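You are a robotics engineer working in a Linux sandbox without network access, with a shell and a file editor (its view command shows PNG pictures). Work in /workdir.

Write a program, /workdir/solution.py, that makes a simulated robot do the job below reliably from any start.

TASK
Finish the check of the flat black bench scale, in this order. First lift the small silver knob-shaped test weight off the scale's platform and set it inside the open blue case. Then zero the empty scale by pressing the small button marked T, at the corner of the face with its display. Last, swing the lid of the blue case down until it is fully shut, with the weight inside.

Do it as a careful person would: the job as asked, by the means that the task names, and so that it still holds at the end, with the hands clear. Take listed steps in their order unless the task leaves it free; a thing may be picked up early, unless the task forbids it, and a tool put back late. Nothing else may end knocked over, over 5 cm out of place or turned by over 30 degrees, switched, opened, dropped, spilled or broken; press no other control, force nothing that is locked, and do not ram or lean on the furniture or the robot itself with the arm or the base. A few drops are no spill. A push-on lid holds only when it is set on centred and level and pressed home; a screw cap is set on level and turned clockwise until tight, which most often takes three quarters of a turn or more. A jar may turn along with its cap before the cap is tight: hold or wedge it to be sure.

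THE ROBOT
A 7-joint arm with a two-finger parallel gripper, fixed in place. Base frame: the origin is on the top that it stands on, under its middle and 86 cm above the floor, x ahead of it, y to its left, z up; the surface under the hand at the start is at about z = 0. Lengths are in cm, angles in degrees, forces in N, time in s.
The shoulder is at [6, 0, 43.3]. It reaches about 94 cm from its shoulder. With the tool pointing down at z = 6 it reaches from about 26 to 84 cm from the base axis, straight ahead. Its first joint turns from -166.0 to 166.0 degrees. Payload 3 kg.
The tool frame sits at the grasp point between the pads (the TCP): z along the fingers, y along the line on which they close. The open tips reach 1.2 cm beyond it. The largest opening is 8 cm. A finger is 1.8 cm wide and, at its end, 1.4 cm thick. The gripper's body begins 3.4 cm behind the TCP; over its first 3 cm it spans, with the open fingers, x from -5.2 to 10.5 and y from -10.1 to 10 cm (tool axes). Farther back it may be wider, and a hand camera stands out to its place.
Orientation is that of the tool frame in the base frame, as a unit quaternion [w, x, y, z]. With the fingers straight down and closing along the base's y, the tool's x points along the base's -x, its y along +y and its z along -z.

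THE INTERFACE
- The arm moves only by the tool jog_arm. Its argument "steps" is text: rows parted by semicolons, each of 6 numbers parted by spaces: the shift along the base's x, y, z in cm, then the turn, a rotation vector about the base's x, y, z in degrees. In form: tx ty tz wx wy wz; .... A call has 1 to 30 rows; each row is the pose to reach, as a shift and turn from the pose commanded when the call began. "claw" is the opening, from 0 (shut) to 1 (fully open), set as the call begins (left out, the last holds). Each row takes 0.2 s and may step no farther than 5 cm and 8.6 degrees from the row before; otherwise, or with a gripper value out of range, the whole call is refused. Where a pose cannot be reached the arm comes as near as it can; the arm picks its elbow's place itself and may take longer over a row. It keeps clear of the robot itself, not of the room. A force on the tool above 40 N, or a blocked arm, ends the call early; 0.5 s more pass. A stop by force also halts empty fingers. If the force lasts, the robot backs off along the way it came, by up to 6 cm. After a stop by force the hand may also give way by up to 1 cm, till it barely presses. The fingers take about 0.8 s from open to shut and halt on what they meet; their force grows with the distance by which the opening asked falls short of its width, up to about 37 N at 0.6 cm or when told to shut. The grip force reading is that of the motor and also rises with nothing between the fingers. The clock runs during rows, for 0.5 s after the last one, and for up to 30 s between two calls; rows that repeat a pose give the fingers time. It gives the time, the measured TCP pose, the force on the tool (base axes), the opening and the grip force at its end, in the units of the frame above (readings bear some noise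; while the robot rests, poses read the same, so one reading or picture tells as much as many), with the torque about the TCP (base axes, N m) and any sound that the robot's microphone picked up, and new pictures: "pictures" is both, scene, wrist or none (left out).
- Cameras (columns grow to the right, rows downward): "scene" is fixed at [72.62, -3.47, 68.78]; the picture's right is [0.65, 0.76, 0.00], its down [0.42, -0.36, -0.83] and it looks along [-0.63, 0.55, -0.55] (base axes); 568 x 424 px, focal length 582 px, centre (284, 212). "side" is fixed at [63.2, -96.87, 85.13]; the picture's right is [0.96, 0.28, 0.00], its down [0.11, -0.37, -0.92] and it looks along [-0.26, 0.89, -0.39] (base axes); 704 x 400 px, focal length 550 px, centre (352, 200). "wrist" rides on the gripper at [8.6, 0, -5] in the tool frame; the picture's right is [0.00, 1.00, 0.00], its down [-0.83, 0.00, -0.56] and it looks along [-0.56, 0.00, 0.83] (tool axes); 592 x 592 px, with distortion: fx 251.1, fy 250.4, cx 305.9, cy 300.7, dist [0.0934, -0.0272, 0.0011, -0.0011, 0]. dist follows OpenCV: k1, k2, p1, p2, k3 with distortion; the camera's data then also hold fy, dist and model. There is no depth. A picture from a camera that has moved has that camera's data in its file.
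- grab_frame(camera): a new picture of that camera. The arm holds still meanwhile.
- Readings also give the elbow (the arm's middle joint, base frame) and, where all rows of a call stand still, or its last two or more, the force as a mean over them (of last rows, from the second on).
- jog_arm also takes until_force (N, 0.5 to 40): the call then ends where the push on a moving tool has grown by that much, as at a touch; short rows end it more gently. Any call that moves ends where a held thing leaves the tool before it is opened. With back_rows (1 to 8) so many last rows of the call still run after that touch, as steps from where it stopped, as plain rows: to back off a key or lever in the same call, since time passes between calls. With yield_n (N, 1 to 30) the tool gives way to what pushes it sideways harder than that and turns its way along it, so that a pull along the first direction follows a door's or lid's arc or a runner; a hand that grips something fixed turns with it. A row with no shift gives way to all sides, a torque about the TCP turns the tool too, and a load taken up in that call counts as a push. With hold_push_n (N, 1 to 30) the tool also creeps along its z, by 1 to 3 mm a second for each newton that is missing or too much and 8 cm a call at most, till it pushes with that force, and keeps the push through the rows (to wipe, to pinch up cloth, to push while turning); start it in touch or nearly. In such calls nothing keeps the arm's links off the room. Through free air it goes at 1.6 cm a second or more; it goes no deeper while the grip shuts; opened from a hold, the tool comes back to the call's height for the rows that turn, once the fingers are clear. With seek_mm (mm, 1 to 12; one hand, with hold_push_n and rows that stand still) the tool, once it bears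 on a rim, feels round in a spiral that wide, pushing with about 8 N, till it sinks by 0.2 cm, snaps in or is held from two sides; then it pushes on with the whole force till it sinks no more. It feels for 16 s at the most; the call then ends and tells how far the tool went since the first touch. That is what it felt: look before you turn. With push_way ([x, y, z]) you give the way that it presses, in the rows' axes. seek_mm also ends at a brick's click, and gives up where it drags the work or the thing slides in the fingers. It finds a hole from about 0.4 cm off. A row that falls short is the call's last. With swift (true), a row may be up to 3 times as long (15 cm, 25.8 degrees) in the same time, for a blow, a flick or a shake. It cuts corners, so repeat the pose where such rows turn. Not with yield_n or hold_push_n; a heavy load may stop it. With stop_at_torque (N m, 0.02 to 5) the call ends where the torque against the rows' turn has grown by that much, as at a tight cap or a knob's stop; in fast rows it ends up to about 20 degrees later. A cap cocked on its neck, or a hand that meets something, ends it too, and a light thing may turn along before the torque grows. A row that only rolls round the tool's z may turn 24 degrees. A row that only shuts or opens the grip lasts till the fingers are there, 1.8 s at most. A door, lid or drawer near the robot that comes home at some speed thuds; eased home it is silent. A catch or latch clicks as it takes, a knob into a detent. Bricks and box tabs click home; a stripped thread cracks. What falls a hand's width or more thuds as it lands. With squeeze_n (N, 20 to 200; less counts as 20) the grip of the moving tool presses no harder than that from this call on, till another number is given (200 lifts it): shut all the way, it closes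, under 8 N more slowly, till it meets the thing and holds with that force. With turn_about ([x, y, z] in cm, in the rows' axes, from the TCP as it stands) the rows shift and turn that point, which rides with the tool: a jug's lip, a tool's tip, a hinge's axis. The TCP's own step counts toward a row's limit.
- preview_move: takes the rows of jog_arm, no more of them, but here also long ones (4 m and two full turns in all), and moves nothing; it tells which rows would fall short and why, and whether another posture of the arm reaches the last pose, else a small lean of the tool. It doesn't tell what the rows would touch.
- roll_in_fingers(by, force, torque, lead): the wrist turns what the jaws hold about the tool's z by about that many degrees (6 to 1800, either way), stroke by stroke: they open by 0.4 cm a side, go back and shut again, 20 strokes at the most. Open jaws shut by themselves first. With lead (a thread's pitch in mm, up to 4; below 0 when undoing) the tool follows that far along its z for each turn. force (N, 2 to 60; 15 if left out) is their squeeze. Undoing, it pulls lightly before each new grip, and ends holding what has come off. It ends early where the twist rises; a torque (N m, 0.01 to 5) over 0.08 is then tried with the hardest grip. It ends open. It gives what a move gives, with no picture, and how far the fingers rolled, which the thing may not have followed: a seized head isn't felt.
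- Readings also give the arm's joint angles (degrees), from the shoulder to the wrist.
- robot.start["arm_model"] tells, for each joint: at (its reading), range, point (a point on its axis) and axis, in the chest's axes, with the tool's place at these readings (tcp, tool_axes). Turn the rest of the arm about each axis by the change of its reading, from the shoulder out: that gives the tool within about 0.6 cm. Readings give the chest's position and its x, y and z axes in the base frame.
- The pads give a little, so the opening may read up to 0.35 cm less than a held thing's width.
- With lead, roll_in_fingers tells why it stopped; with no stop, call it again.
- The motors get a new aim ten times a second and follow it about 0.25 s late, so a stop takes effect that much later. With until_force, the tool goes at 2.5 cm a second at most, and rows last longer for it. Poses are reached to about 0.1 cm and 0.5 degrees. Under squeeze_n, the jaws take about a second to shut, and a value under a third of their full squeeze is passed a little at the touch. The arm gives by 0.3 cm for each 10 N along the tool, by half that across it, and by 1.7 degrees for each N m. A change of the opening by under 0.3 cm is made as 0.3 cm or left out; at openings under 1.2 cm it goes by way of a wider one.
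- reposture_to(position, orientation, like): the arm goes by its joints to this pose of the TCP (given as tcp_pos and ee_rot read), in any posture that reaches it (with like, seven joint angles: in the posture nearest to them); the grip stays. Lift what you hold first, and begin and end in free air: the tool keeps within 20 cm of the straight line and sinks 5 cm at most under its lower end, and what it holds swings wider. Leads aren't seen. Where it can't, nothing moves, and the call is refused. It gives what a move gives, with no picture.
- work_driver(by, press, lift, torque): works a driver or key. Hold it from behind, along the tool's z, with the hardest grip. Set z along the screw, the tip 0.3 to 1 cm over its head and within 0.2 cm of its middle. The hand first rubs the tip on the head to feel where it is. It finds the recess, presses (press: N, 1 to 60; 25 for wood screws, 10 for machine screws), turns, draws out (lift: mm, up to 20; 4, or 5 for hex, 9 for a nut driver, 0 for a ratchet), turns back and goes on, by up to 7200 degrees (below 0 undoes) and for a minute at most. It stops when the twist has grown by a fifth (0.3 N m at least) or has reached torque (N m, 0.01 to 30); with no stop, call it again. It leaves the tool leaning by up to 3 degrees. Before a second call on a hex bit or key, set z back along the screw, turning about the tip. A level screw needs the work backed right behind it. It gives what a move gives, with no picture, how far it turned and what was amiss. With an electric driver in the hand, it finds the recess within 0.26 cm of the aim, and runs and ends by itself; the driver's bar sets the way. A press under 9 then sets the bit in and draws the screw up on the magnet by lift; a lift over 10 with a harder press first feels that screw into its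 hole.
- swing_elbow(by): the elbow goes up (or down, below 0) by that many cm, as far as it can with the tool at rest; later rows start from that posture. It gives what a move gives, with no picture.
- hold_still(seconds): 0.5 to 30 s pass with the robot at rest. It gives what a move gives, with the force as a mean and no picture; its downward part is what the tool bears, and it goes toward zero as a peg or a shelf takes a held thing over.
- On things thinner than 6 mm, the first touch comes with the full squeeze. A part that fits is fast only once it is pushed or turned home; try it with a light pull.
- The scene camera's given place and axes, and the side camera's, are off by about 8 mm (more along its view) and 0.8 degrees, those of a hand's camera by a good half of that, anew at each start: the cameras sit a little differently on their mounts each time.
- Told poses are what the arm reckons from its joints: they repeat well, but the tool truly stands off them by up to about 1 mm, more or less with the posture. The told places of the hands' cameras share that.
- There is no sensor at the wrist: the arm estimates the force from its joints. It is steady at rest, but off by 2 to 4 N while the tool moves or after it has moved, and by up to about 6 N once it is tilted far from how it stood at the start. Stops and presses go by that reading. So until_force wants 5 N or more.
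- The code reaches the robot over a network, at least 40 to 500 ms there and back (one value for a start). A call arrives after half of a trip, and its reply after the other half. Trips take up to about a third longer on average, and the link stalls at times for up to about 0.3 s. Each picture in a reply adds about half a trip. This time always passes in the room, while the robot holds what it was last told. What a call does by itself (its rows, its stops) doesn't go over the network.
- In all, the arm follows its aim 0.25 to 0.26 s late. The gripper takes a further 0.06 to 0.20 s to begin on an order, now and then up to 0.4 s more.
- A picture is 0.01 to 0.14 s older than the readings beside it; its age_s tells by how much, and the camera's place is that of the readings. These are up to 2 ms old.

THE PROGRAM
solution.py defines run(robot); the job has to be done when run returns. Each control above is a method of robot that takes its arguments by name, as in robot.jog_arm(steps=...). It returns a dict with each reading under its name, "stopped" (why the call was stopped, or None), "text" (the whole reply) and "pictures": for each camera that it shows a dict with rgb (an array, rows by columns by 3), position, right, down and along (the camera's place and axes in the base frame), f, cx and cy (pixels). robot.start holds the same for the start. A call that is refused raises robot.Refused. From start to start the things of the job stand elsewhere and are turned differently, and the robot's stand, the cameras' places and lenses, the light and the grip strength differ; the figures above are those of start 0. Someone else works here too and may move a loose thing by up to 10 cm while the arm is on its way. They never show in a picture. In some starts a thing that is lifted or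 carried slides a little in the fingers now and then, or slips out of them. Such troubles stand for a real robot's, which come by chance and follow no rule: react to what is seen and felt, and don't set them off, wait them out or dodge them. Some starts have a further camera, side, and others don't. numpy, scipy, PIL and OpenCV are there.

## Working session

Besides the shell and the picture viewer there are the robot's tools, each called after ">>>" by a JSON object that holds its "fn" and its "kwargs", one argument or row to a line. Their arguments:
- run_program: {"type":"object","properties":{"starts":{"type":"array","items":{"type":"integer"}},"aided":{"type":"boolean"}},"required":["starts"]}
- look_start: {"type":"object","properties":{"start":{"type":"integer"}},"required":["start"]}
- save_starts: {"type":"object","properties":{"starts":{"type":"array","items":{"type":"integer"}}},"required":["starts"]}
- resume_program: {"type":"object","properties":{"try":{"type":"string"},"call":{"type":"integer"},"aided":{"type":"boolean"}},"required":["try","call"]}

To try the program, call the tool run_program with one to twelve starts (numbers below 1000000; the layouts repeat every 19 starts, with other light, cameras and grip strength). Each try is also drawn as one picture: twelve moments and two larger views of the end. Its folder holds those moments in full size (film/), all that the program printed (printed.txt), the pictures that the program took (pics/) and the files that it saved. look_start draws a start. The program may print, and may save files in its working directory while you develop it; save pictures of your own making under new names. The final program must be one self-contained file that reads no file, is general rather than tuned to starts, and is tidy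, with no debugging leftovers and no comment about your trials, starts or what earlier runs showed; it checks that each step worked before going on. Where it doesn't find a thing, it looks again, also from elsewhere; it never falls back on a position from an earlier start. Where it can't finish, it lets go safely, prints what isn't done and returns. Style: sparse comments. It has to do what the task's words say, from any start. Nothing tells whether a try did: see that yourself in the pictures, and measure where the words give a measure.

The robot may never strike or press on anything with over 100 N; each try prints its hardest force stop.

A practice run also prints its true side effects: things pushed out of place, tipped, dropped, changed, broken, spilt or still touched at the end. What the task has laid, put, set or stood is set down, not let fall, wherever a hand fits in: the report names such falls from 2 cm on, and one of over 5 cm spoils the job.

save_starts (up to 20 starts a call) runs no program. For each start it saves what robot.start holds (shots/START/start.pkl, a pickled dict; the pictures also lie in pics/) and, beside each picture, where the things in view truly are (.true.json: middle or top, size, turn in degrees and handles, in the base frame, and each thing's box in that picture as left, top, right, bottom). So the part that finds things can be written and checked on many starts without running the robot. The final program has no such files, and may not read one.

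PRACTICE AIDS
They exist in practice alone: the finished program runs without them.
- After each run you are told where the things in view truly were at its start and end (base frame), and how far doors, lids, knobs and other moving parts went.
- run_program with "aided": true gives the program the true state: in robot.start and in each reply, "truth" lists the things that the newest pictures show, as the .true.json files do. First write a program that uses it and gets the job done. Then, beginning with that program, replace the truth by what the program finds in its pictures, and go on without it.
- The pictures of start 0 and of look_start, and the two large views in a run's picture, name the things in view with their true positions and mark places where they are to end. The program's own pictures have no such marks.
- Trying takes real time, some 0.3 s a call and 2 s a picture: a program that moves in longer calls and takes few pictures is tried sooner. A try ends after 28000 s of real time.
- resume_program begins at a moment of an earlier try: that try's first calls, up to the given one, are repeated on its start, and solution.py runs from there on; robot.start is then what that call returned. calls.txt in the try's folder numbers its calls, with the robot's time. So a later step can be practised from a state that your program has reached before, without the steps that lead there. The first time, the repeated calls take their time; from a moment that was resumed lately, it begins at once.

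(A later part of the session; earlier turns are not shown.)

```bash
cd /workdir && ls && cat build.sh && wc -l src/*.py && cat ed.py
```

```text
build.sh
dev.py
ed.py
exp_back.py
exp_drop.py
exp_fault.py
exp_head.py
exp_sweep.py
fault.sh
kin0.py
lib.py
mont.py
pics
rep.py
runs
shots
solution.py
src
src_v1
src_v2
start0
summ.py
t_bl.py
t_btn.py
t_draw.py
t_fit.py
t_id.py
t_id2.py
t_ov.py
t_pics.py
t_plan.py
t_rand.py
t_shape.py
t_start.py
t_tr.py
t_w.py
t_wall.py
t_wshape.py
t_wv.py
tile.py
v
#!/bin/bash
cd /workdir; cat src/[a-y]_*.py > lib.py; cat lib.py src/z_dev.py > solution.py
  121 src/a_base.py
  119 src/b_arm.py
  113 src/c_view.py
  358 src/d_find.py
  298 src/e_plan.py
  332 src/f_job.py
   49 src/z_dev.py
 1390 total
def sub(p,a,b):
    s=open(p).read(); assert s.count(a)==1,(p,a,s.count(a)); open(p,'w').write(s.replace(a,b))
def cut(p,a,b,new):
    s=open(p).read(); i=s.index(a); j=s.index(b,i); open(p,'w').write(s[:i]+new+s[j:])
```

```bash
cd /workdir && cat src/a_base.py src/b_arm.py src/c_view.py
```

```text
"""Stow the test weight in the blue case, zero the scale, then shut the case.

Lengths are in cm and angles in degrees. A tool pose is [x, y, z, yaw, roll, pitch]: the
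fingers point down, the yaw turns them about the vertical, roll and pitch lean them about
the tool's own x and y.
"""
import contextlib
import copy
import itertools
from collections import namedtuple

import cv2
import numpy as np
from scipy import ndimage, sparse
from scipy.optimize import least_squares, minimize
from scipy.sparse.csgraph import dijkstra
from scipy.spatial.transform import Rotation

UP = np.array([0.0, 0.0, 1.0])
TIP = 1.2

# Shapes in each thing's own frame. A section is (height, half length, half width, corner radius).
SCALE_TOP = 1.8
SCALE_HALF = np.array([8.5, 11.0])
SCALE_SECTIONS = [(0.3, 8.3, 10.7, 2.0), (1.7, 8.5, 10.97, 2.0)]
BUTTON = np.array([5.5, -8.6, 2.1])
WEIGHT_PARTS = [[(0.0, 1.35), (0.3, 1.5), (0.8, 1.5), (1.25, 0.6)], [(1.25, 0.55), (2.7, 0.78)]]
WEIGHT_LIES = 115.0
CASE_FLOOR, CASE_RIM = 0.4, 4.3
CASE_SECTIONS = [(0.0, 9.3, 5.8, 1.8), (1.0, 9.9, 6.35, 2.3), (CASE_RIM, 10.45, 6.87, 2.45)]
HINGE = np.array([0.0, 7.1, 4.5])
LID_SECTIONS = [(0.0, 10.45, 6.8, 2.35), (2.0, 10.28, 6.6, 2.1), (2.65, 9.75, 6.1, 2.0), (3.0, 9.25, 5.6, 1.8)]
LID_ROUNDING, LID_OPEN, LID_TIPPED = 1.1, 105.0, 52.0
LID_FRONT = np.array([0.0, -3.5, 7.5])

STEM_GRIP, HEAD_GRIP, OPENING, EMPTY = 2.45, 1.55, 5.0, 0.7
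CARRY_CLEARANCE, SQUEEZE = 1.3, 30.0
HOVER, CLEAR_HEIGHT, SURVEY_HEIGHT = 6.0, 24.0, 27.0
HOOK_GAP, SLIDE = 0.55, 2.8
HIT = 25.0

# The foot is the point on the ground under the middle of the weight's head.
Weight = namedtuple("Weight", "score foot tilt yaw")


def debug(*a):
    pass


class Surprise(Exception):
    """The arm met something, fell short or lost its load, or a thing was not seen."""


class Unfinished(Exception):
    """A step could not be done."""


def turn(axis, degrees):
    return Rotation.from_rotvec(np.multiply.outer(np.radians(degrees), axis)).as_matrix()


def wrap(degrees):
    return (degrees + 180.0) % 360.0 - 180.0


def heading(vector):
    return np.degrees(np.arctan2(vector[..., 1], vector[..., 0]))


def to_world(place, points):
    return np.asarray(points) @ turn(UP, place[2]).T + [place[0], place[1], 0.0]


def to_local(place, points):
    return (np.asarray(points) - [place[0], place[1], 0.0]) @ turn(UP, place[2])


def swing(points, angle):
    """Turns points of the shut lid about the hinge, in the case's frame."""
    return (np.asarray(points) - HINGE) @ turn([-1.0, 0.0, 0.0], angle).T + HINGE


def hull_points(sections):
    arc = np.radians(np.linspace(0, 90, 6))
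    return np.array([[sx * (a - r + r * np.cos(t)), sy * (b - r + r * np.sin(t)), z]
                     for z, a, b, r in sections for sx in (1, -1) for sy in (1, -1) for t in arc])


def box_distance(points, half, radius=0.0):
    q = np.abs(points) - np.asarray(half) + radius
    return np.linalg.norm(np.maximum(q, 0), axis=-1) + np.minimum(q.max(axis=-1), 0) - radius


def prism_distance(flat, z, low, high):
    tall = np.maximum(low - z, z - high)
    return np.hypot(np.maximum(flat, 0), np.maximum(tall, 0)) + np.minimum(np.maximum(flat, tall), 0)


def outside_scale(scale, points):
    return box_distance(to_local(scale, points)[..., :2], SCALE_HALF, 2.0)


def outside_rim(case, points):
    return box_distance(to_local(case, points)[..., :2], [10.2, 6.6], 2.0)


def case_distance(case, points):
    """The distance to the case's walls, its lid and the lid's tab."""
    walls = prism_distance(np.abs(outside_rim(case, points)) - 0.4, points[..., 2], 0.0, CASE_RIM + 0.1)
    local = swing(to_local(case, points), -case[3]) - HINGE * UP
    lid = prism_distance(box_distance(local[..., :2], [9.4, 5.7], 1.2), local[..., 2], -1.0, 1.9) - LID_ROUNDING
    tab = box_distance(local - [0.0, -7.0, 0.65], [3.1, 0.45, 0.5])
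    return np.minimum.reduce([walls, np.maximum(lid, -local[..., 2]), tab])


SCALE_HULL = hull_points(SCALE_SECTIONS)
DISPLAY_HULL = hull_points([(SCALE_TOP, 3.07, 1.25, 0.05)]) + [0.0, -8.8, 0.0]
BUTTON_HULL = hull_points([(-0.3, 0.9, 0.9, 0.9), (0.0, 0.9, 0.9, 0.9)]) + BUTTON
CASE_HULL = hull_points(CASE_SECTIONS)
LID_HULL = hull_points(LID_SECTIONS) + [0.0, 0.0, HINGE[2]]


# The arm as spheres (x, y, z, radius), in the frames of links 2 to 6 and of the tool.
LINK_SPHERES = {
    1: [(0, 0, 3, 6), (0, 0, 8, 5.5), (0, -12, 0, 6), (0, -17, 0, 6)],
    2: [(0, 0, -6, 6), (0, 0, -10, 6), (8.25, 6, 0, 5.5), (8.25, 2, 0, 5.5)],
    3: [(0, 0, 2, 5.5), (0, 0, 6, 5.5), (-8.25, 9.5, 0, 6), (-8.25, 6, 0, 5.5)],
    4: [(0, 3, 0, 5.4), (0, 5.6, 0, 5.3), (0, 8.2, 0, 5.1), (0, 0, -22, 6), (0, 5.2, -18, 5),
        (0, 8, -13, 4), (0, 9, -7, 4)],
    5: [(0, 0, 0.8, 5.2), (8.8, 3.5, 0, 4.8), (8.8, 0, 0, 4.8), (8.8, -3, 0, 4.7), (4.4, 0, 0, 5)],
}
CAMERA_SPHERES = [(8.9, y, -6.0, 1.5) for y in (-0.5, 0.5)] + [(7, 0, -7, 0.8), (5, 0, -7.7, 0.8)]
BODY_SPHERES = (
    [(0, y, -5.4, 2.1) for y in np.linspace(-8, 8, 9)]
    + [(0, y, -8.2, 2.9 - abs(y) / 15) for y in np.linspace(-7.5, 7.5, 7)]
    + [(x, y, z, 1.0) for x in (-1.1, 1.1) for y in (-9.1, 9.1) for z in (-4.4, -9.5)]
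    + [(-4.3, y, z, 1.0) for y in (-0.7, 0.7) for z in (-4.5, -6.7)]
    + [(0, 0, -13.5, 4.6), (0, 7.5, -11, 1.8)] + [(x, -7, -12.4, 2.1) for x in (-1.3, 1.3)])
FINGER_SPHERES = [(-0.3, 0.7, 0.55, 0.65), (0.3, 0.7, 0.55, 0.65), (0, 0.75, -0.3, 0.92),
                  (0, 0.95, -1.2, 1.0), (0, 1.3, -2.1, 1.1), (0, 1.5, -3, 1.2)]
FINGERS = 2 * len(FINGER_SPHERES)
# The robot's own plate, and the post on it.
STAND_MIDDLE, STAND_HALF, STAND_TOP = np.array([-2.4, 4.2]), np.array([17.0, 17.3]), 10.0
POST_MIDDLE, POST_RADIUS = np.array([-15.5, 17.0]), 3.5


def hand_spheres(opening, camera=True):
    fingers = [(x, side * (y + opening / 2), z, r) for x, y, z, r in FINGER_SPHERES for side in (1, -1)]
    return np.array(fingers + BODY_SPHERES + (CAMERA_SPHERES if camera else []))


def tool_axes(poses):
    poses = np.asarray(poses, float)
    lean = np.stack([poses[..., 4], poses[..., 5], 0 * poses[..., 5]], axis=-1)
    lean = Rotation.from_rotvec(lean.reshape(-1, 3), degrees=True).as_matrix()
    axes = turn(UP, poses[..., 3].ravel()) @ np.diag([-1.0, 1.0, -1.0]) @ lean
    return axes.reshape(poses.shape[:-1] + (3, 3))


def pose_of(position, axes, near_yaw):
    lean = Rotation.align_vectors(axes[:, 2], -UP)[0]
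    upright = lean.inv().as_matrix() @ axes
    yaw = near_yaw + wrap(heading(-upright[:, 0]) - near_yaw)
    return np.array([*position, yaw, *(lean.as_rotvec(degrees=True) @ upright)[:2]])


def place_spheres(origins, axes, spheres):
    return origins[:, None] + (axes @ spheres[:, :3].T).transpose(0, 2, 1)


def between(poses, shift=1.5, angle=5.0):
    """The poses along straight legs through the given ones, at most so far apart."""
    out = [np.asarray(poses[0], float)]
    for goal in poses[1:]:
        step = goal - out[-1]
        count = int(max(np.linalg.norm(step[:3]) / shift, np.linalg.norm(step[3:]) / angle)) + 1
        out += list(np.linspace(out[-1], goal, count + 1)[1:])
    return np.array(out)


class Arm:
    """Kinematics, for many postures at once."""

    def __init__(self, start):
        model = start["arm_model"]
        chest, origin = np.array(start["chest axes"]), np.array(start["chest position"])
        self.points = np.array(model["point"]) @ chest + origin
        axes = np.array(model["axis"]) @ chest
        self.axes = a = axes / np.linalg.norm(axes, axis=1, keepdims=True)
        self.at, self.limits = np.array(model["at"]), np.array(model["range"])
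        tool = np.array(model["tool_axes"]) @ chest
        self.origins = np.vstack([self.points[:6], np.array(model["tcp"]) @ chest + origin])
        self.bases = []
        for z, y in [(a[0], a[1]), (a[1], -a[2]), (a[2], a[3]), (-a[3], a[4]), (a[4], a[5]),
                     (-a[5], -a[6]), (tool[2] / np.linalg.norm(tool[2]), tool[1])]:
            x = np.cross(y, z) / np.linalg.norm(np.cross(y, z))
            self.bases.append(np.column_stack([x, np.cross(z, x), z]))

    def forward(self, q):
        """Each link's origin and axes (the last is the tool), and the Jacobian."""
        q = np.atleast_2d(q)
        rot, shift = np.tile(np.eye(3), (len(q), 1, 1)), np.zeros((len(q), 3))
        frames, screws = [], []
        for i, (point, axis) in enumerate(zip(self.points, self.axes)):
            pivot = rot @ point + shift
            screws.append((pivot, rot @ axis))
            rot = rot @ turn(axis, q[:, i] - self.at[i])
            shift = pivot - rot @ point
            frames.append((rot @ self.origins[i] + shift, rot @ self.bases[i]))
        columns = [np.hstack([np.cross(a, frames[6][0] - p) / 40.0, a]) for p, a in screws]
        return frames, np.stack(columns, axis=-1)

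    def solve(self, poses, seed=None, rounds=9):
        """Joint angles for the poses, elbow up or near the seed, and their room to the limits."""
        poses = np.atleast_2d(poses)
        q = np.tile([0.0, 10.0, 0.0, 135.0, 0.0, 35.0, 0.0] if seed is None else seed, (len(poses), 1))
        if seed is None:
            q[:, 0] = self.bearing(poses)
            q[:, 6] = q[:, 0] - poses[:, 3]
        target = tool_axes(poses)
        for _ in range(rounds):
            frames, jacobian = self.forward(q)
            twist = Rotation.from_matrix(target @ frames[6][1].transpose(0, 2, 1)).as_rotvec()
            error = np.hstack([(poses[:, :3] - frames[6][0]) / 40.0, twist])
            gram = jacobian @ jacobian.transpose(0, 2, 1) + 1e-4 * np.eye(6)
            step = np.degrees(jacobian.transpose(0, 2, 1) @ np.linalg.solve(gram, error[..., None]))[..., 0]
            q += step / np.maximum(np.abs(step).max(axis=1, keepdims=True) / 20.0, 1.0)
        room = np.minimum(q - self.limits[:, 0], self.limits[:, 1] - q).min(axis=1)
        return q, np.where(np.linalg.norm(error, axis=1) < 0.02, room, -99.0)

    def bearing(self, points):
        return heading(np.asarray(points)[..., :2] - self.points[0, :2])

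    def spheres(self, q, opening, camera=True):
        """Centres and radii, fingers first."""
        frames, _ = self.forward(q)
        parts = [(6, hand_spheres(opening, camera))] + [(i, np.array(s, float)) for i, s in LINK_SPHERES.items()]
        centres = [place_spheres(*frames[i], s) for i, s in parts]
        return np.concatenate(centres, axis=1), np.concatenate([s[:, 3] for _, s in parts])


def sample(image, pixels, outside=np.nan):
    flat = np.nan_to_num(pixels.reshape(-1, 2), nan=-9.0)
    values = ndimage.map_coordinates(image, [flat[:, 1], flat[:, 0]], order=1, cval=outside)
    return values.reshape(pixels.shape[:-1])


class View:
    """One picture. `error` is its camera's mounting error, shared by that camera's pictures."""

    def __init__(self, name, picture, error, centres, radii):
        self.name, self.error = name, error
        self.told_origin = np.array(picture["position"], float)
        self.told_axes = np.array([picture[key] for key in ("right", "down", "along")], float)
        self.focal = np.array([picture["f"], picture.get("fy", picture["f"])])
        self.centre = np.array([picture["cx"], picture["cy"]]) - 0.5
        self.dist = np.array(picture.get("dist", np.zeros(5)), float)
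        self.rgb = rgb = cv2.GaussianBlur(picture["rgb"].astype(np.float32), (0, 0), 0.6)
        self.grey = rgb.mean(axis=2)
        self.tint = cv2.GaussianBlur(rgb[..., 2] - rgb[..., 0], (0, 0), 0.6)
        chroma = (self.tint - 4) / (rgb[..., 2] + rgb[..., 0] + 1)
        cast = np.median(np.append(chroma[chroma < 0.15], 0.0))
        self.blue = (chroma > cast + 0.28) & (rgb[..., 2] > 1.25 * rgb[..., 1])
        self.red = rgb[..., 0] > 1.7 * rgb[..., 1:].max(axis=2) + 5
        self.free = self.uncovered(centres, radii)

    def uncovered(self, centres, radii):
        """Where the robot does not hide the room."""
        rows, columns = self.grey.shape
        rays = self.rays(np.stack(np.meshgrid(np.arange(2, columns, 4), np.arange(2, rows, 4)), axis=-1))
        offsets = centres - self.origin
        along = rays @ offsets.T
        margin = 0.55 if self.name == "wrist" else 1.8
        hidden = ((along > 0) & ((offsets ** 2).sum(axis=1) - along ** 2 < (radii + margin) ** 2)).any(axis=-1)
        return cv2.resize(1 - hidden.astype(np.float32), (columns, rows), interpolation=cv2.INTER_NEAREST)

    @property
    def origin(self):
        return self.told_origin + self.error[:3] @ self.told_axes

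    @property
    def axes(self):
        return cv2.Rodrigues(np.radians(self.error[3:]))[0] @ self.told_axes

    def rays(self, pixels):
        flat = ((pixels - self.centre) / self.focal).reshape(-1, 1, 2)
        flat = cv2.undistortPoints(flat, np.eye(3), self.dist).reshape(np.shape(pixels))
        rays = np.concatenate([flat, np.ones_like(flat[..., :1])], axis=-1) @ self.axes
        return rays / np.linalg.norm(rays, axis=-1, keepdims=True)

    def on_level(self, pixels, z):
        rays = self.rays(pixels)
        return self.origin + rays * (z - self.origin[2]) / np.minimum(rays[..., 2:], -0.02)

    def project(self, points):
        local = (points - self.origin) @ self.axes.T
        x, y = np.moveaxis(local[..., :2] / np.maximum(local[..., 2:], 1e-3), -1, 0)
        k1, k2, p1, p2, k3 = self.dist
        r2 = x * x + y * y
        gain = np.where(r2 < 3.2, 1 + r2 * (k1 + r2 * (k2 + r2 * k3)), np.nan)
        bent = [x * gain + 2 * p1 * x * y + p2 * (r2 + 2 * x * x), y * gain + p1 * (r2 + 2 * y * y) + 2 * p2 * x * y]
        return np.stack(bent, axis=-1) * self.focal + self.centre

    def read(self, image, points):
        """The image's values at points in the room; NaN where they are not in sight."""
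        pixels = self.project(points)
        return np.where(sample(self.free, pixels, 0.0) > 0.99, sample(image, pixels), np.nan)

    def flatten(self, points, towards):
        """Perspective coordinates for a camera at this place that is aimed at `towards`."""
        z = (towards - self.origin) / np.linalg.norm(towards - self.origin)
        x = np.cross(z, self.axes[1]) / np.linalg.norm(np.cross(z, self.axes[1]))
        local = (points - self.origin) @ np.array([x, np.cross(z, x), z]).T
        return (local[..., :2] / np.maximum(local[..., 2:], 0.1)).astype(np.float32)

    def outline(self, hull, spacing=0.7):
        """Points on a convex body's silhouette, and the way it runs at each."""
        ring = hull[cv2.convexHull(self.flatten(hull, hull.mean(axis=0)), returnPoints=False)[:, 0]]
        sides = np.roll(ring, -1, axis=0) - ring
        lengths = np.linalg.norm(sides, axis=1)
        ends = np.cumsum(lengths)
        along = np.arange(spacing / 2, ends[-1], spacing)
        i = np.searchsorted(ends, along)
        ways = sides[i] / lengths[i, None]
        return ring[i] + ways * (along - ends[i] + lengths[i])[:, None], ways

    def covered(self, hull, points, margin=0.012):
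        """Which points overlap a convex body in the picture."""
        middle = hull.mean(axis=0)
        ring = cv2.convexHull(self.flatten(hull, middle))
        return np.array([cv2.pointPolygonTest(ring, (float(x), float(y)), True) > -margin
                         for x, y in self.flatten(points, middle)], bool)

    def edges(self, image, points, ways, reach, least):
        """Seeks the steepest outward fall of the image across an outline.

        Gives the outward normals, the pixels found, which were in sight and which had an edge.
        """
        pixels = self.project(points)
        tangents = self.project(points + 0.05 * ways) - pixels
        tangents /= np.linalg.norm(tangents, axis=1, keepdims=True)
        normals = np.column_stack([tangents[:, 1], -tangents[:, 0]])
        steps = np.arange(-reach - 1.5, reach + 1.6, 0.5)
        lines = pixels[:, None] + normals[:, None] * steps[:, None]
        profile = sum(sample(image, lines + k * tangents[:, None]) for k in (-1, 0, 1)) / 3
        in_sight = np.isfinite(profile).all(axis=1) & (sample(self.free, lines, 0.0) > 0.99).all(axis=1)
        fall = np.nan_to_num(profile[:, :-4] - profile[:, 4:])
        best = fall[:, 1:-1].argmax(axis=1) + 1
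        before, peak, after = (fall[np.arange(len(fall)), best + k] for k in (-1, 0, 1))
        fine = 0.5 * (before - after) / np.minimum(before - 2 * peak + after, -1e-6)
        found = pixels + normals * (steps[best + 2] + 0.5 * np.clip(fine, -1, 1))[:, None]
        return normals, found, in_sight, in_sight & (peak > least) & (peak >= np.maximum(before, after))
```

```bash
cd /workdir && cat src/d_find.py
```

```text
def level_grid(middle, half, step, z):
    xs, ys = (np.arange(m - half, m + half + step / 2, step) for m in middle[:2])
    x, y = np.meshgrid(xs, ys)
    return np.stack([x, y, np.full_like(x, z)], axis=-1)


def case_hulls(case):
    return to_world(case, CASE_HULL), to_world(case, swing(LID_HULL, case[3]))


def smooth_mean(values, kernel):
    """The mean of the known values under a kernel, and the share that was known."""
    layers = np.dstack([np.nan_to_num(values), np.isfinite(values)]).astype(np.float32)
    total, share = cv2.split(cv2.filter2D(layers, -1, kernel.astype(np.float32) / kernel.sum(),
                                          borderType=cv2.BORDER_CONSTANT))
    return total / np.maximum(share, 0.01), share


def peaks(score, size, count):
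    """The indices of the highest local maxima."""
    found = np.argwhere((score == ndimage.maximum_filter(score, size)) & (score > 0))
    return [tuple(at) for at in found[np.argsort(-score[tuple(found.T)])[:count]]]


def search_scale(views):
    """Rough places [x, y, yaw] of dark slabs of the scale's size on a lighter top."""
    step = 0.75
    grid = level_grid([20.0, 0.0], 85.0, step, SCALE_TOP)
    patch = level_grid([0.0, 0.0], 22 * step, step, 0.0)
    levels = [np.log(view.read(np.where(view.blue, np.nan, view.grey) * without(view, [stand_hull()]), grid) + 10)
              for view in views]
    yaws, scores = np.arange(0.0, 180.0, 6.0), []
    for yaw in yaws:
        rim = box_distance(to_local([0.0, 0.0, yaw], patch)[..., :2], SCALE_HALF, 2.0)
        total, weight = 0.0, 0.5
        for level in levels:
            dark, on_face = smooth_mean(level, rim < -0.5)
            light, around = smooth_mean(level, (rim > 0.5) & (rim < 2.8))
            spread = np.sqrt(np.maximum(smooth_mean(level ** 2, rim < -0.5)[0] - dark ** 2, 0))
            total, weight = total + on_face * around * (light - dark - 0.5 * spread), weight + on_face * around
        scores.append(total / weight)
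    best, yaw = np.max(scores, axis=0), yaws[np.argmax(scores, axis=0)]
    return [np.array([*grid[at][:2], yaw[at] - flip]) for at in peaks(best, 9, 3) for flip in (0.0, 180.0)
            if best[at] > max(0.15, 0.6 * best.max())]


def blue_overlap(views, case):
    """How well the case's silhouette covers the blue in the pictures, from 0 to 1."""
    hulls, both, either = case_hulls(case), 0.0, 1.0
    for view in views:
        drawn = np.zeros(view.blue.shape, np.uint8)[::2, ::2].copy()
        for hull in hulls:
            pixels = view.project(hull)
            pixels = pixels[np.isfinite(pixels).all(axis=1)]
            if len(pixels) > 2:
                cv2.fillConvexPoly(drawn, cv2.convexHull(np.int32(pixels * 8)), 1, shift=4)
        drawn, blue = (drawn > 0) & (view.free[::2, ::2] > 0), view.blue[::2, ::2] & (view.free[::2, ::2] > 0)
        area = (np.linalg.norm(view.origin - hulls[0].mean(axis=0)) / view.focal[0]) ** 2 * 4
        both += area * np.count_nonzero(drawn & blue)
        either += area * np.count_nonzero(drawn | blue)
    return both / either


def search_case(views, angle):
    """Rough [x, y, yaw, lid angle] of the blue case."""
    grid = np.concatenate([level_grid([20.0, 0.0], 85.0, 2.0, z).reshape(-1, 3) for z in (2.0, 6.0, 10.0)])
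    votes = np.array([view.read(view.blue.astype(np.float32), grid) for view in views])
    votes = np.nansum(votes > 0.5, axis=0) - np.nansum(votes < 0.5, axis=0)
    if votes.max() < 1:
        return None
    middle = np.median(grid[votes == votes.max()], axis=0)
    body = np.vstack(case_hulls([0.0, 0.0, 0.0, angle])).mean(axis=0)

    def polish(guess, size, rounds):
        simplex = guess + np.vstack([np.zeros(3), np.diag([size, size, 4 * size])])
        result = minimize(lambda p: -blue_overlap(views, [*p, angle]), guess, method="Nelder-Mead",
                          options={"initial_simplex": simplex, "maxfev": rounds})
        return result.fun, result.x

    tries = [polish(np.array([*(middle - turn(UP, yaw) @ body)[:2], yaw]), 3.0, 30) for yaw in range(0, 360, 30)]
    tries = [polish(guess, 1.5, 60) for _, guess in sorted(tries, key=lambda t: t[0])[:3]]
    cost, guess = min(tries, key=lambda t: t[0])
    return np.array([*guess, angle]) if cost < -0.45 else None


def aim(view, case):
    """Pans and tilts a camera till the case lies on the blue in its picture."""
    def miss(angles):
        view.error[3:5] = angles
        return 0.004 * angles @ angles - blue_overlap([view], case)

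    miss(minimize(miss, np.zeros(2), method="Nelder-Mead", options={"initial_simplex": np.eye(3, 2, -1), "maxfev": 40}).x)


def scale_outlines(view, scale, case):
    for part, hull, image, spacing in (("slab", SCALE_HULL, -view.grey, 1.0), ("display", DISPLAY_HULL, view.grey, 0.5)):
        points, ways = view.outline(to_world(scale, hull), spacing)
        keep = points[:, 2] > 1.0
        for other in case_hulls(case) if case is not None else ():
            keep &= ~view.covered(other, points)
        yield part, image, points[keep], ways[keep], 6.0


def case_outlines(view, case):
    base, lid = case_hulls(case)
    for part, hull, other in (("base", base, lid), ("lid", lid, base)):
        points, ways = view.outline(hull, 1.0)
        local = to_local(case, points)
        local = swing(local, -case[3]) if part == "lid" else local
        keep = ~view.covered(other, points) & ~((np.abs(local[:, 0]) < 4) & (local[:, 1] < -5) & (local[:, 2] > 3))
        yield part, view.tint, points[keep], ways[keep], 4.0


def refine(views, scale, case, calibrate=()):
    """Fits the places, and the errors of the named cameras, to the edges in the pictures.

    Gives scale, case and, for each and for the display, the share of its visible outline that matches.
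    """
    errors = {view.name: view.error for view in views if view.name in calibrate}
    spread = [[0.5] * 3 + [0.45] * 3 if name == "wrist" else [0.8, 0.8, 1.5] + [0.8] * 3 for name in errors]
    spread = np.concatenate([[10.0, 10.0, 40.0] * 2 + [2.0] if errors else [0.5, 0.5, 2.0] * 2 + [0.01]] + spread)
    x = np.concatenate([np.zeros(3) if scale is None else scale, np.zeros(4) if case is None else case, *errors.values()])
    prior = np.r_[x[:7], np.zeros(len(x) - 7)]

    def carry(part, x, points, back=False):
        place, angle = (x[:3], 0.0) if part in ("slab", "display") else (x[3:6], x[6] * (part == "lid"))
        return swing(to_local(place, points), -angle) if back else to_world(place, swing(points, angle))

    def misses(x):
        for i, error in enumerate(errors.values()):
            error[:] = x[7 + 6 * i:13 + 6 * i]
        return [np.nan_to_num(((view.project(carry(part, x, points)) - found) * normals).sum(axis=1))
                for view, part, points, normals, found, _ in matches]

    for reach in (20, 14, 10) * bool(errors) + (8, 8, 6, 4, 4, 2.5, 2.5):
        matches = []
        for view in views:
            outlines = [] if scale is None else list(scale_outlines(view, x[:3], None if case is None else x[3:7]))
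            for part, image, points, ways, least in outlines + ([] if case is None else list(case_outlines(view, x[3:7]))):
                if len(points) and (part != "display" or reach <= 8):
                    slack = max(1.0, 0.14 * view.focal[0] / np.linalg.norm(points - view.origin, axis=1).mean())
                    normals, found, in_sight, good = view.edges(image, points, ways, reach * slack, least)
                    matches.append((view, part, carry(part, x, points[good], True), normals[good] / slack,
                                    found[good], in_sight.sum()))
        x = least_squares(lambda x: np.concatenate(misses(x) + [(x - prior) / spread]), x,
                          loss="cauchy", f_scale=reach / 3, x_scale=spread, max_nfev=8).x
    tally = [(part, np.count_nonzero(np.abs(miss) < 1.5), in_sight) for miss, (_, part, *_, in_sight) in zip(misses(x), matches)]
    fit = {thing: sum(near for part, near, _ in tally if part in parts) / (8 + sum(seen for part, _, seen in tally if part in parts))
           for thing, parts in (("scale", ("slab", "display")), ("display", ("display",)), ("case", ("base", "lid")))}
    return None if scale is None else x[:3], None if case is None else x[3:7], fit


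def seek_both(views, errors):
    """Seeks scale and case afresh and fits the cameras' errors. Gives the same as refine."""
    def fitted(scale):
        for name, error in errors.items():
            error[:] = aimed[name]
        return refine(views, scale, case, calibrate=errors)

    for error in errors.values():
        error[:] = 0.0
    case = search_case(views[-5:], LID_OPEN)
    for view in views:
        if case is not None and view.name != "wrist":
            aim(view, case)
    aimed = copy.deepcopy(errors)
    return fitted(max(search_scale(views[-5:]) or [None], key=lambda scale: sum(fitted(scale)[2].values())))


def follow_scale(views, scale, case):
    """The scale's place in new pictures, or None."""
    def rated(guess):
        place, _, fit = refine(views, guess, case)
        return fit["scale"], place

    options = [rated(scale)]
    if options[0][0] < 0.7:
        options += [rated(guess) for guess in search_scale(views) if abs(wrap(guess[2] - scale[2])) < 90]
    score, place = max(options, key=lambda option: option[0])
    debug('scale', place, [round(float(o[0]), 2) for o in options])
    return place if score > 0.6 else None


def follow_case(views, case, open_angle):
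    """The case's place in new pictures, with its lid open or down, or None."""
    def rated(guess):
        _, place, fit = refine(views, None, guess)
        return fit["case"] * blue_overlap(views, place), np.r_[place[:3], guess[3]]

    options = [rated(np.r_[case[:3], angle]) for angle in (open_angle, 0.0)]
    if max(score for score, _ in options) < 0.55:
        for angle in (open_angle, 0.0):
            guess = search_case(views, angle)
            if guess is not None:
                guess[2] = guess[2] if angle else case[2] + wrap(2 * (guess[2] - case[2])) / 2
                options.append(rated(guess))
    score, place = max(options, key=lambda option: option[0] * (1.0 if option[1][3] == case[3] else 0.7))
    debug('case', place, [round(float(o[0]), 2) for o in options])
    return place if score > 0.4 else None


def without(view, hulls, margin=4):
    """A picture that is 1 outside the bodies' silhouettes and NaN on them."""
    drawn = np.zeros(view.grey.shape, np.uint8)
    for hull in hulls:
        points, _ = view.outline(hull)
        pixels = view.project(points)
        pixels = pixels[np.isfinite(pixels).all(axis=1)]
        if len(pixels) > 2:
            cv2.fillConvexPoly(drawn, cv2.convexHull(np.int32(pixels)), 1)
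    return np.where(ndimage.maximum_filter(drawn, 2 * margin + 1), np.nan, 1.0)


def stand_hull():
    return hull_points([(z, *STAND_HALF, 0.5) for z in (5.0, STAND_TOP)]) + [*STAND_MIDDLE, 0.0]


def find_bench(views, things):
    """The bench's edges round the things, as (outward normal, offset, whether a wall may stand there)."""
    step, reach = 0.5, 60.0
    middles = np.array([hull.mean(axis=0) * [1, 1, 0] for hull in things])
    middle = (middles.min(axis=0) + middles.max(axis=0)) / 2
    grid = level_grid(middle, reach, step, -0.3)
    slopes = []
    for view in views:
        level = np.log(view.read(view.grey * without(view, [*things, stand_hull()]), grid) + 10)
        gy, gx = np.gradient(level, step)
        seen = np.isfinite(gx + gy)
        slopes.append(np.column_stack([grid[seen][:, :2] - middle[:2], gx[seen], gy[seen]]))
    x, y, gx, gy = np.vstack(slopes).T
    count = int(2 * reach / step)

    def side(angle):
        c, s = np.cos(np.radians(angle)), np.sin(np.radians(angle))
        out = x * c + y * s
        near = (np.abs(y * c - x * s) < 32) & (out > max(((middles - middle) @ [c, s, 0]).max() - 4.0, 4.0))
        fall = -(gx[near] * c + gy[near] * s) - np.abs(gy[near] * c - gx[near] * s)
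        bins = np.minimum((out[near] / step + 0.5).astype(int), count)
        score = np.bincount(bins, np.clip(fall, 0, 0.1), count + 1) / (np.bincount(bins, None, count + 1) + 60)
        score = ndimage.gaussian_filter1d(score, 0.8)
        score -= ndimage.median_filter(score, 21)
        first = np.flatnonzero((score >= 0.6 * score.max()) & (score == ndimage.maximum_filter1d(score, 5)))[0]
        return score.max(), first * step

    def best_of(angles):
        return max(angles, key=lambda a: sum(side(a + k)[0] for k in (0, 90, 180, 270)))

    angle = best_of(best_of(np.arange(0.0, 90.0, 2.0)) + np.arange(-1.5, 1.6, 0.5))
    edges = []
    for k in (0, 90, 180, 270):
        normal = turn(UP, angle + k)[:, 0]
        if normal @ middle > -0.7 * np.linalg.norm(middle):
            strength, offset = side(angle + k)
            offset = offset + middle @ normal if strength > 0.008 else (np.vstack(things) @ normal).max() + 5.0
            edges.append((normal, offset, all(view.origin @ normal < offset + 15 for view in views)))
    return edges


def weight_hulls(tilt, yaw):
    """The head and stem of the weight at rest on z = 0, with the head's middle over the origin."""
    ring = turn(UP, np.arange(0.0, 360.0, 15.0))[..., 0]
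    axes = turn(UP, yaw) @ turn([0.0, 1.0, 0.0], tilt)
    hulls = [np.vstack([radius * ring + (z - 0.5) * UP for z, radius in part]) @ axes.T for part in WEIGHT_PARTS]
    return [hull - min(h[:, 2].min() for h in hulls) * UP for hull in hulls]


def edge_field(view, scale, grid, step):
    """The brightness on a grid, without the scale's markings, and its edges as strength times e^(2i angle)."""
    plain = view.rgb[..., 0] * without(view, [to_world(scale, DISPLAY_HULL), to_world(scale, BUTTON_HULL)], 1)
    level = ndimage.gaussian_filter(np.log(view.read(plain, grid) + 15), 0.8, truncate=2.0)
    down, right = np.gradient(level, step)
    return level, (right + 1j * down) ** 2 * (1.0 / (right ** 2 + down ** 2 + 0.25 ** 2))


def colourless(view, grid, step):
    """1 on the grid, but 0 where all is blue or much red lies around."""
    radius = np.linalg.norm(level_grid([0.0, 0.0], 2.8, step, 0.0), axis=-1)
    blue, red = (smooth_mean(view.read(mask.astype(np.float32), grid), radius < size)[0]
                 for mask, size in ((view.blue, 1.2), (view.red, 2.8)))
    return np.minimum(3.0 * (1.0 - blue), 1.0) * (red < 0.3)


def ground(scale, case, points):
    """The height of whatever the weight would rest on at these points."""
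    return np.maximum(SCALE_TOP * (outside_scale(scale, points) < 0.9), CASE_FLOOR * (outside_rim(case, points) < 0.0))


def weight_outline(view, foot, posture, level):
    """The weight's silhouette cast on a level plane: complex offsets from the foot, and e^(2i angle) of the normals."""
    head, stem = (hull + foot for hull in weight_hulls(*posture))
    ends = []
    for hull, other in ((head, stem), (stem, head)):
        points, ways = view.outline(hull, 0.25)
        keep = ~view.covered(other, points, -0.001) | ((hull is stem) & (points[:, 2] > foot[2] + 2.4))
        ends.append(np.array([points, points + 0.05 * ways])[:, keep] - view.origin)
    ends = np.concatenate(ends, axis=1)
    spots, ahead = (ends * (level - view.origin[2]) / ends[..., 2:] + view.origin - foot) @ [1.0, 1j, 0.0]
    return spots, -np.exp(2j * np.angle(ahead - spots))


def fit_weight(views, scale, case, near):
    """The best match of the weight close to a point on the ground."""
    postures = [(0.0, 0.0)] + [(WEIGHT_LIES, yaw) for yaw in np.arange(0.0, 360.0, 20.0)]
    step, half, shifts = 0.1, 70, np.arange(-15, 16)
    grid, inner = level_grid(near, half * step, step, near[2] + 1.0), np.ix_(half + shifts, half + shifts)
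    radius = np.linalg.norm(level_grid([0.0, 0.0], 2.8, step, 0.0), axis=-1)
    scores, count = np.zeros((len(postures), len(shifts), len(shifts))), 0.6
    for view in views:
        ray = view.origin - grid[half, half]
        length = np.linalg.norm(ray)
        sight = grid[half, half] + np.outer(np.arange(2.0, min(30.0, length), 0.3), ray / length)
        if np.isnan(view.read(view.grey, grid[half, half])) or ray[2] < 0.45 * length or case_distance(case, sight).min() < 0:
            continue
        level, field = edge_field(view, scale, grid, step)
        (disc, on_disc), (ring, on_ring) = (smooth_mean(level, zone) for zone in (radius < 1.4, abs(radius - 2.4) < 0.4))
        shine = 0.25 * (np.clip(disc - ring, 0.0, 1.0) * on_disc * (on_ring > 0.3))[inner]
        trust, field = min(1.0, view.focal[0] / length / 8.0), np.nan_to_num(field)
        silver = colourless(view, grid, step)[inner]
        count += trust
        for score, posture in zip(scores, postures):
            spots, normals = weight_outline(view, near, posture, near[2] + 1.0)
            rows, columns = (np.clip(np.add.outer(np.rint(part / step).astype(int) + half, shifts), 0, 2 * half)
                             for part in (spots.imag, spots.real))
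            match = (field[rows[:, :, None], columns[:, None]] * normals.conj()[:, None, None]).real.mean(axis=0)
            score += trust * silver * (match + shine)
    scores *= ground(scale, case, grid[inner]) == near[2]
    i, row, column = np.unravel_index(scores.argmax(), scores.shape)
    return Weight(scores.max() / count, grid[inner][row, column] - UP, *postures[i])


def weight_spots(views, scale, case, near, reach):
    """Points on the ground, within reach of the given one, where something small and round shows."""
    step = 0.2
    grid = level_grid(near, reach + 2.0, step, 0.0)
    grid[..., 2] = ground(scale, case, grid)
    disc = np.linalg.norm(level_grid([0.0, 0.0], 1.8, step, 0.0), axis=-1) < 1.85
    roundness, count = 0.0, 0.5
    for view in views:
        field = edge_field(view, scale, grid + UP, step)[1]
        strength, seen = smooth_mean(np.abs(field), disc)
        straight = np.hypot(smooth_mean(field.real, disc)[0], smooth_mean(field.imag, disc)[0])
        roundness, count = roundness + seen * (strength - straight) * colourless(view, grid + UP, step), count + seen
    allowed = np.linalg.norm(grid[..., :2] - near[:2], axis=-1) < reach
    return [np.array([*grid[row, column, :2], z]) for row, column in peaks(roundness / count * allowed, 11, 8)
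            for z in np.unique(grid[max(row - 5, 0):row + 6, max(column - 5, 0):column + 6, 2])]


def find_weight(views, scale, case, near, reaches):
    """The weight, standing or lying, sought ever farther round a point; or None."""
    fits = [Weight(0.25, None, 0.0, 0.0)]
    for reach in reaches:
        fits += [fit_weight(views, scale, case, spot) for spot in weight_spots(views, scale, case, near, reach)]
        best = max(fits, key=lambda fit: fit.score)
        if best.score > 0.4:
            break
    debug('weight', *[(round(float(f[0]), 2), f[1].round(1).tolist(), f[2], float(f[3])) for g in [sorted(fits[1:], key=lambda f: -f[0])] for f in g[:1] + [f for f in g if np.linalg.norm(f[1] - g[0][1]) > 3][:2]])
    return None if best.foot is None else best
```

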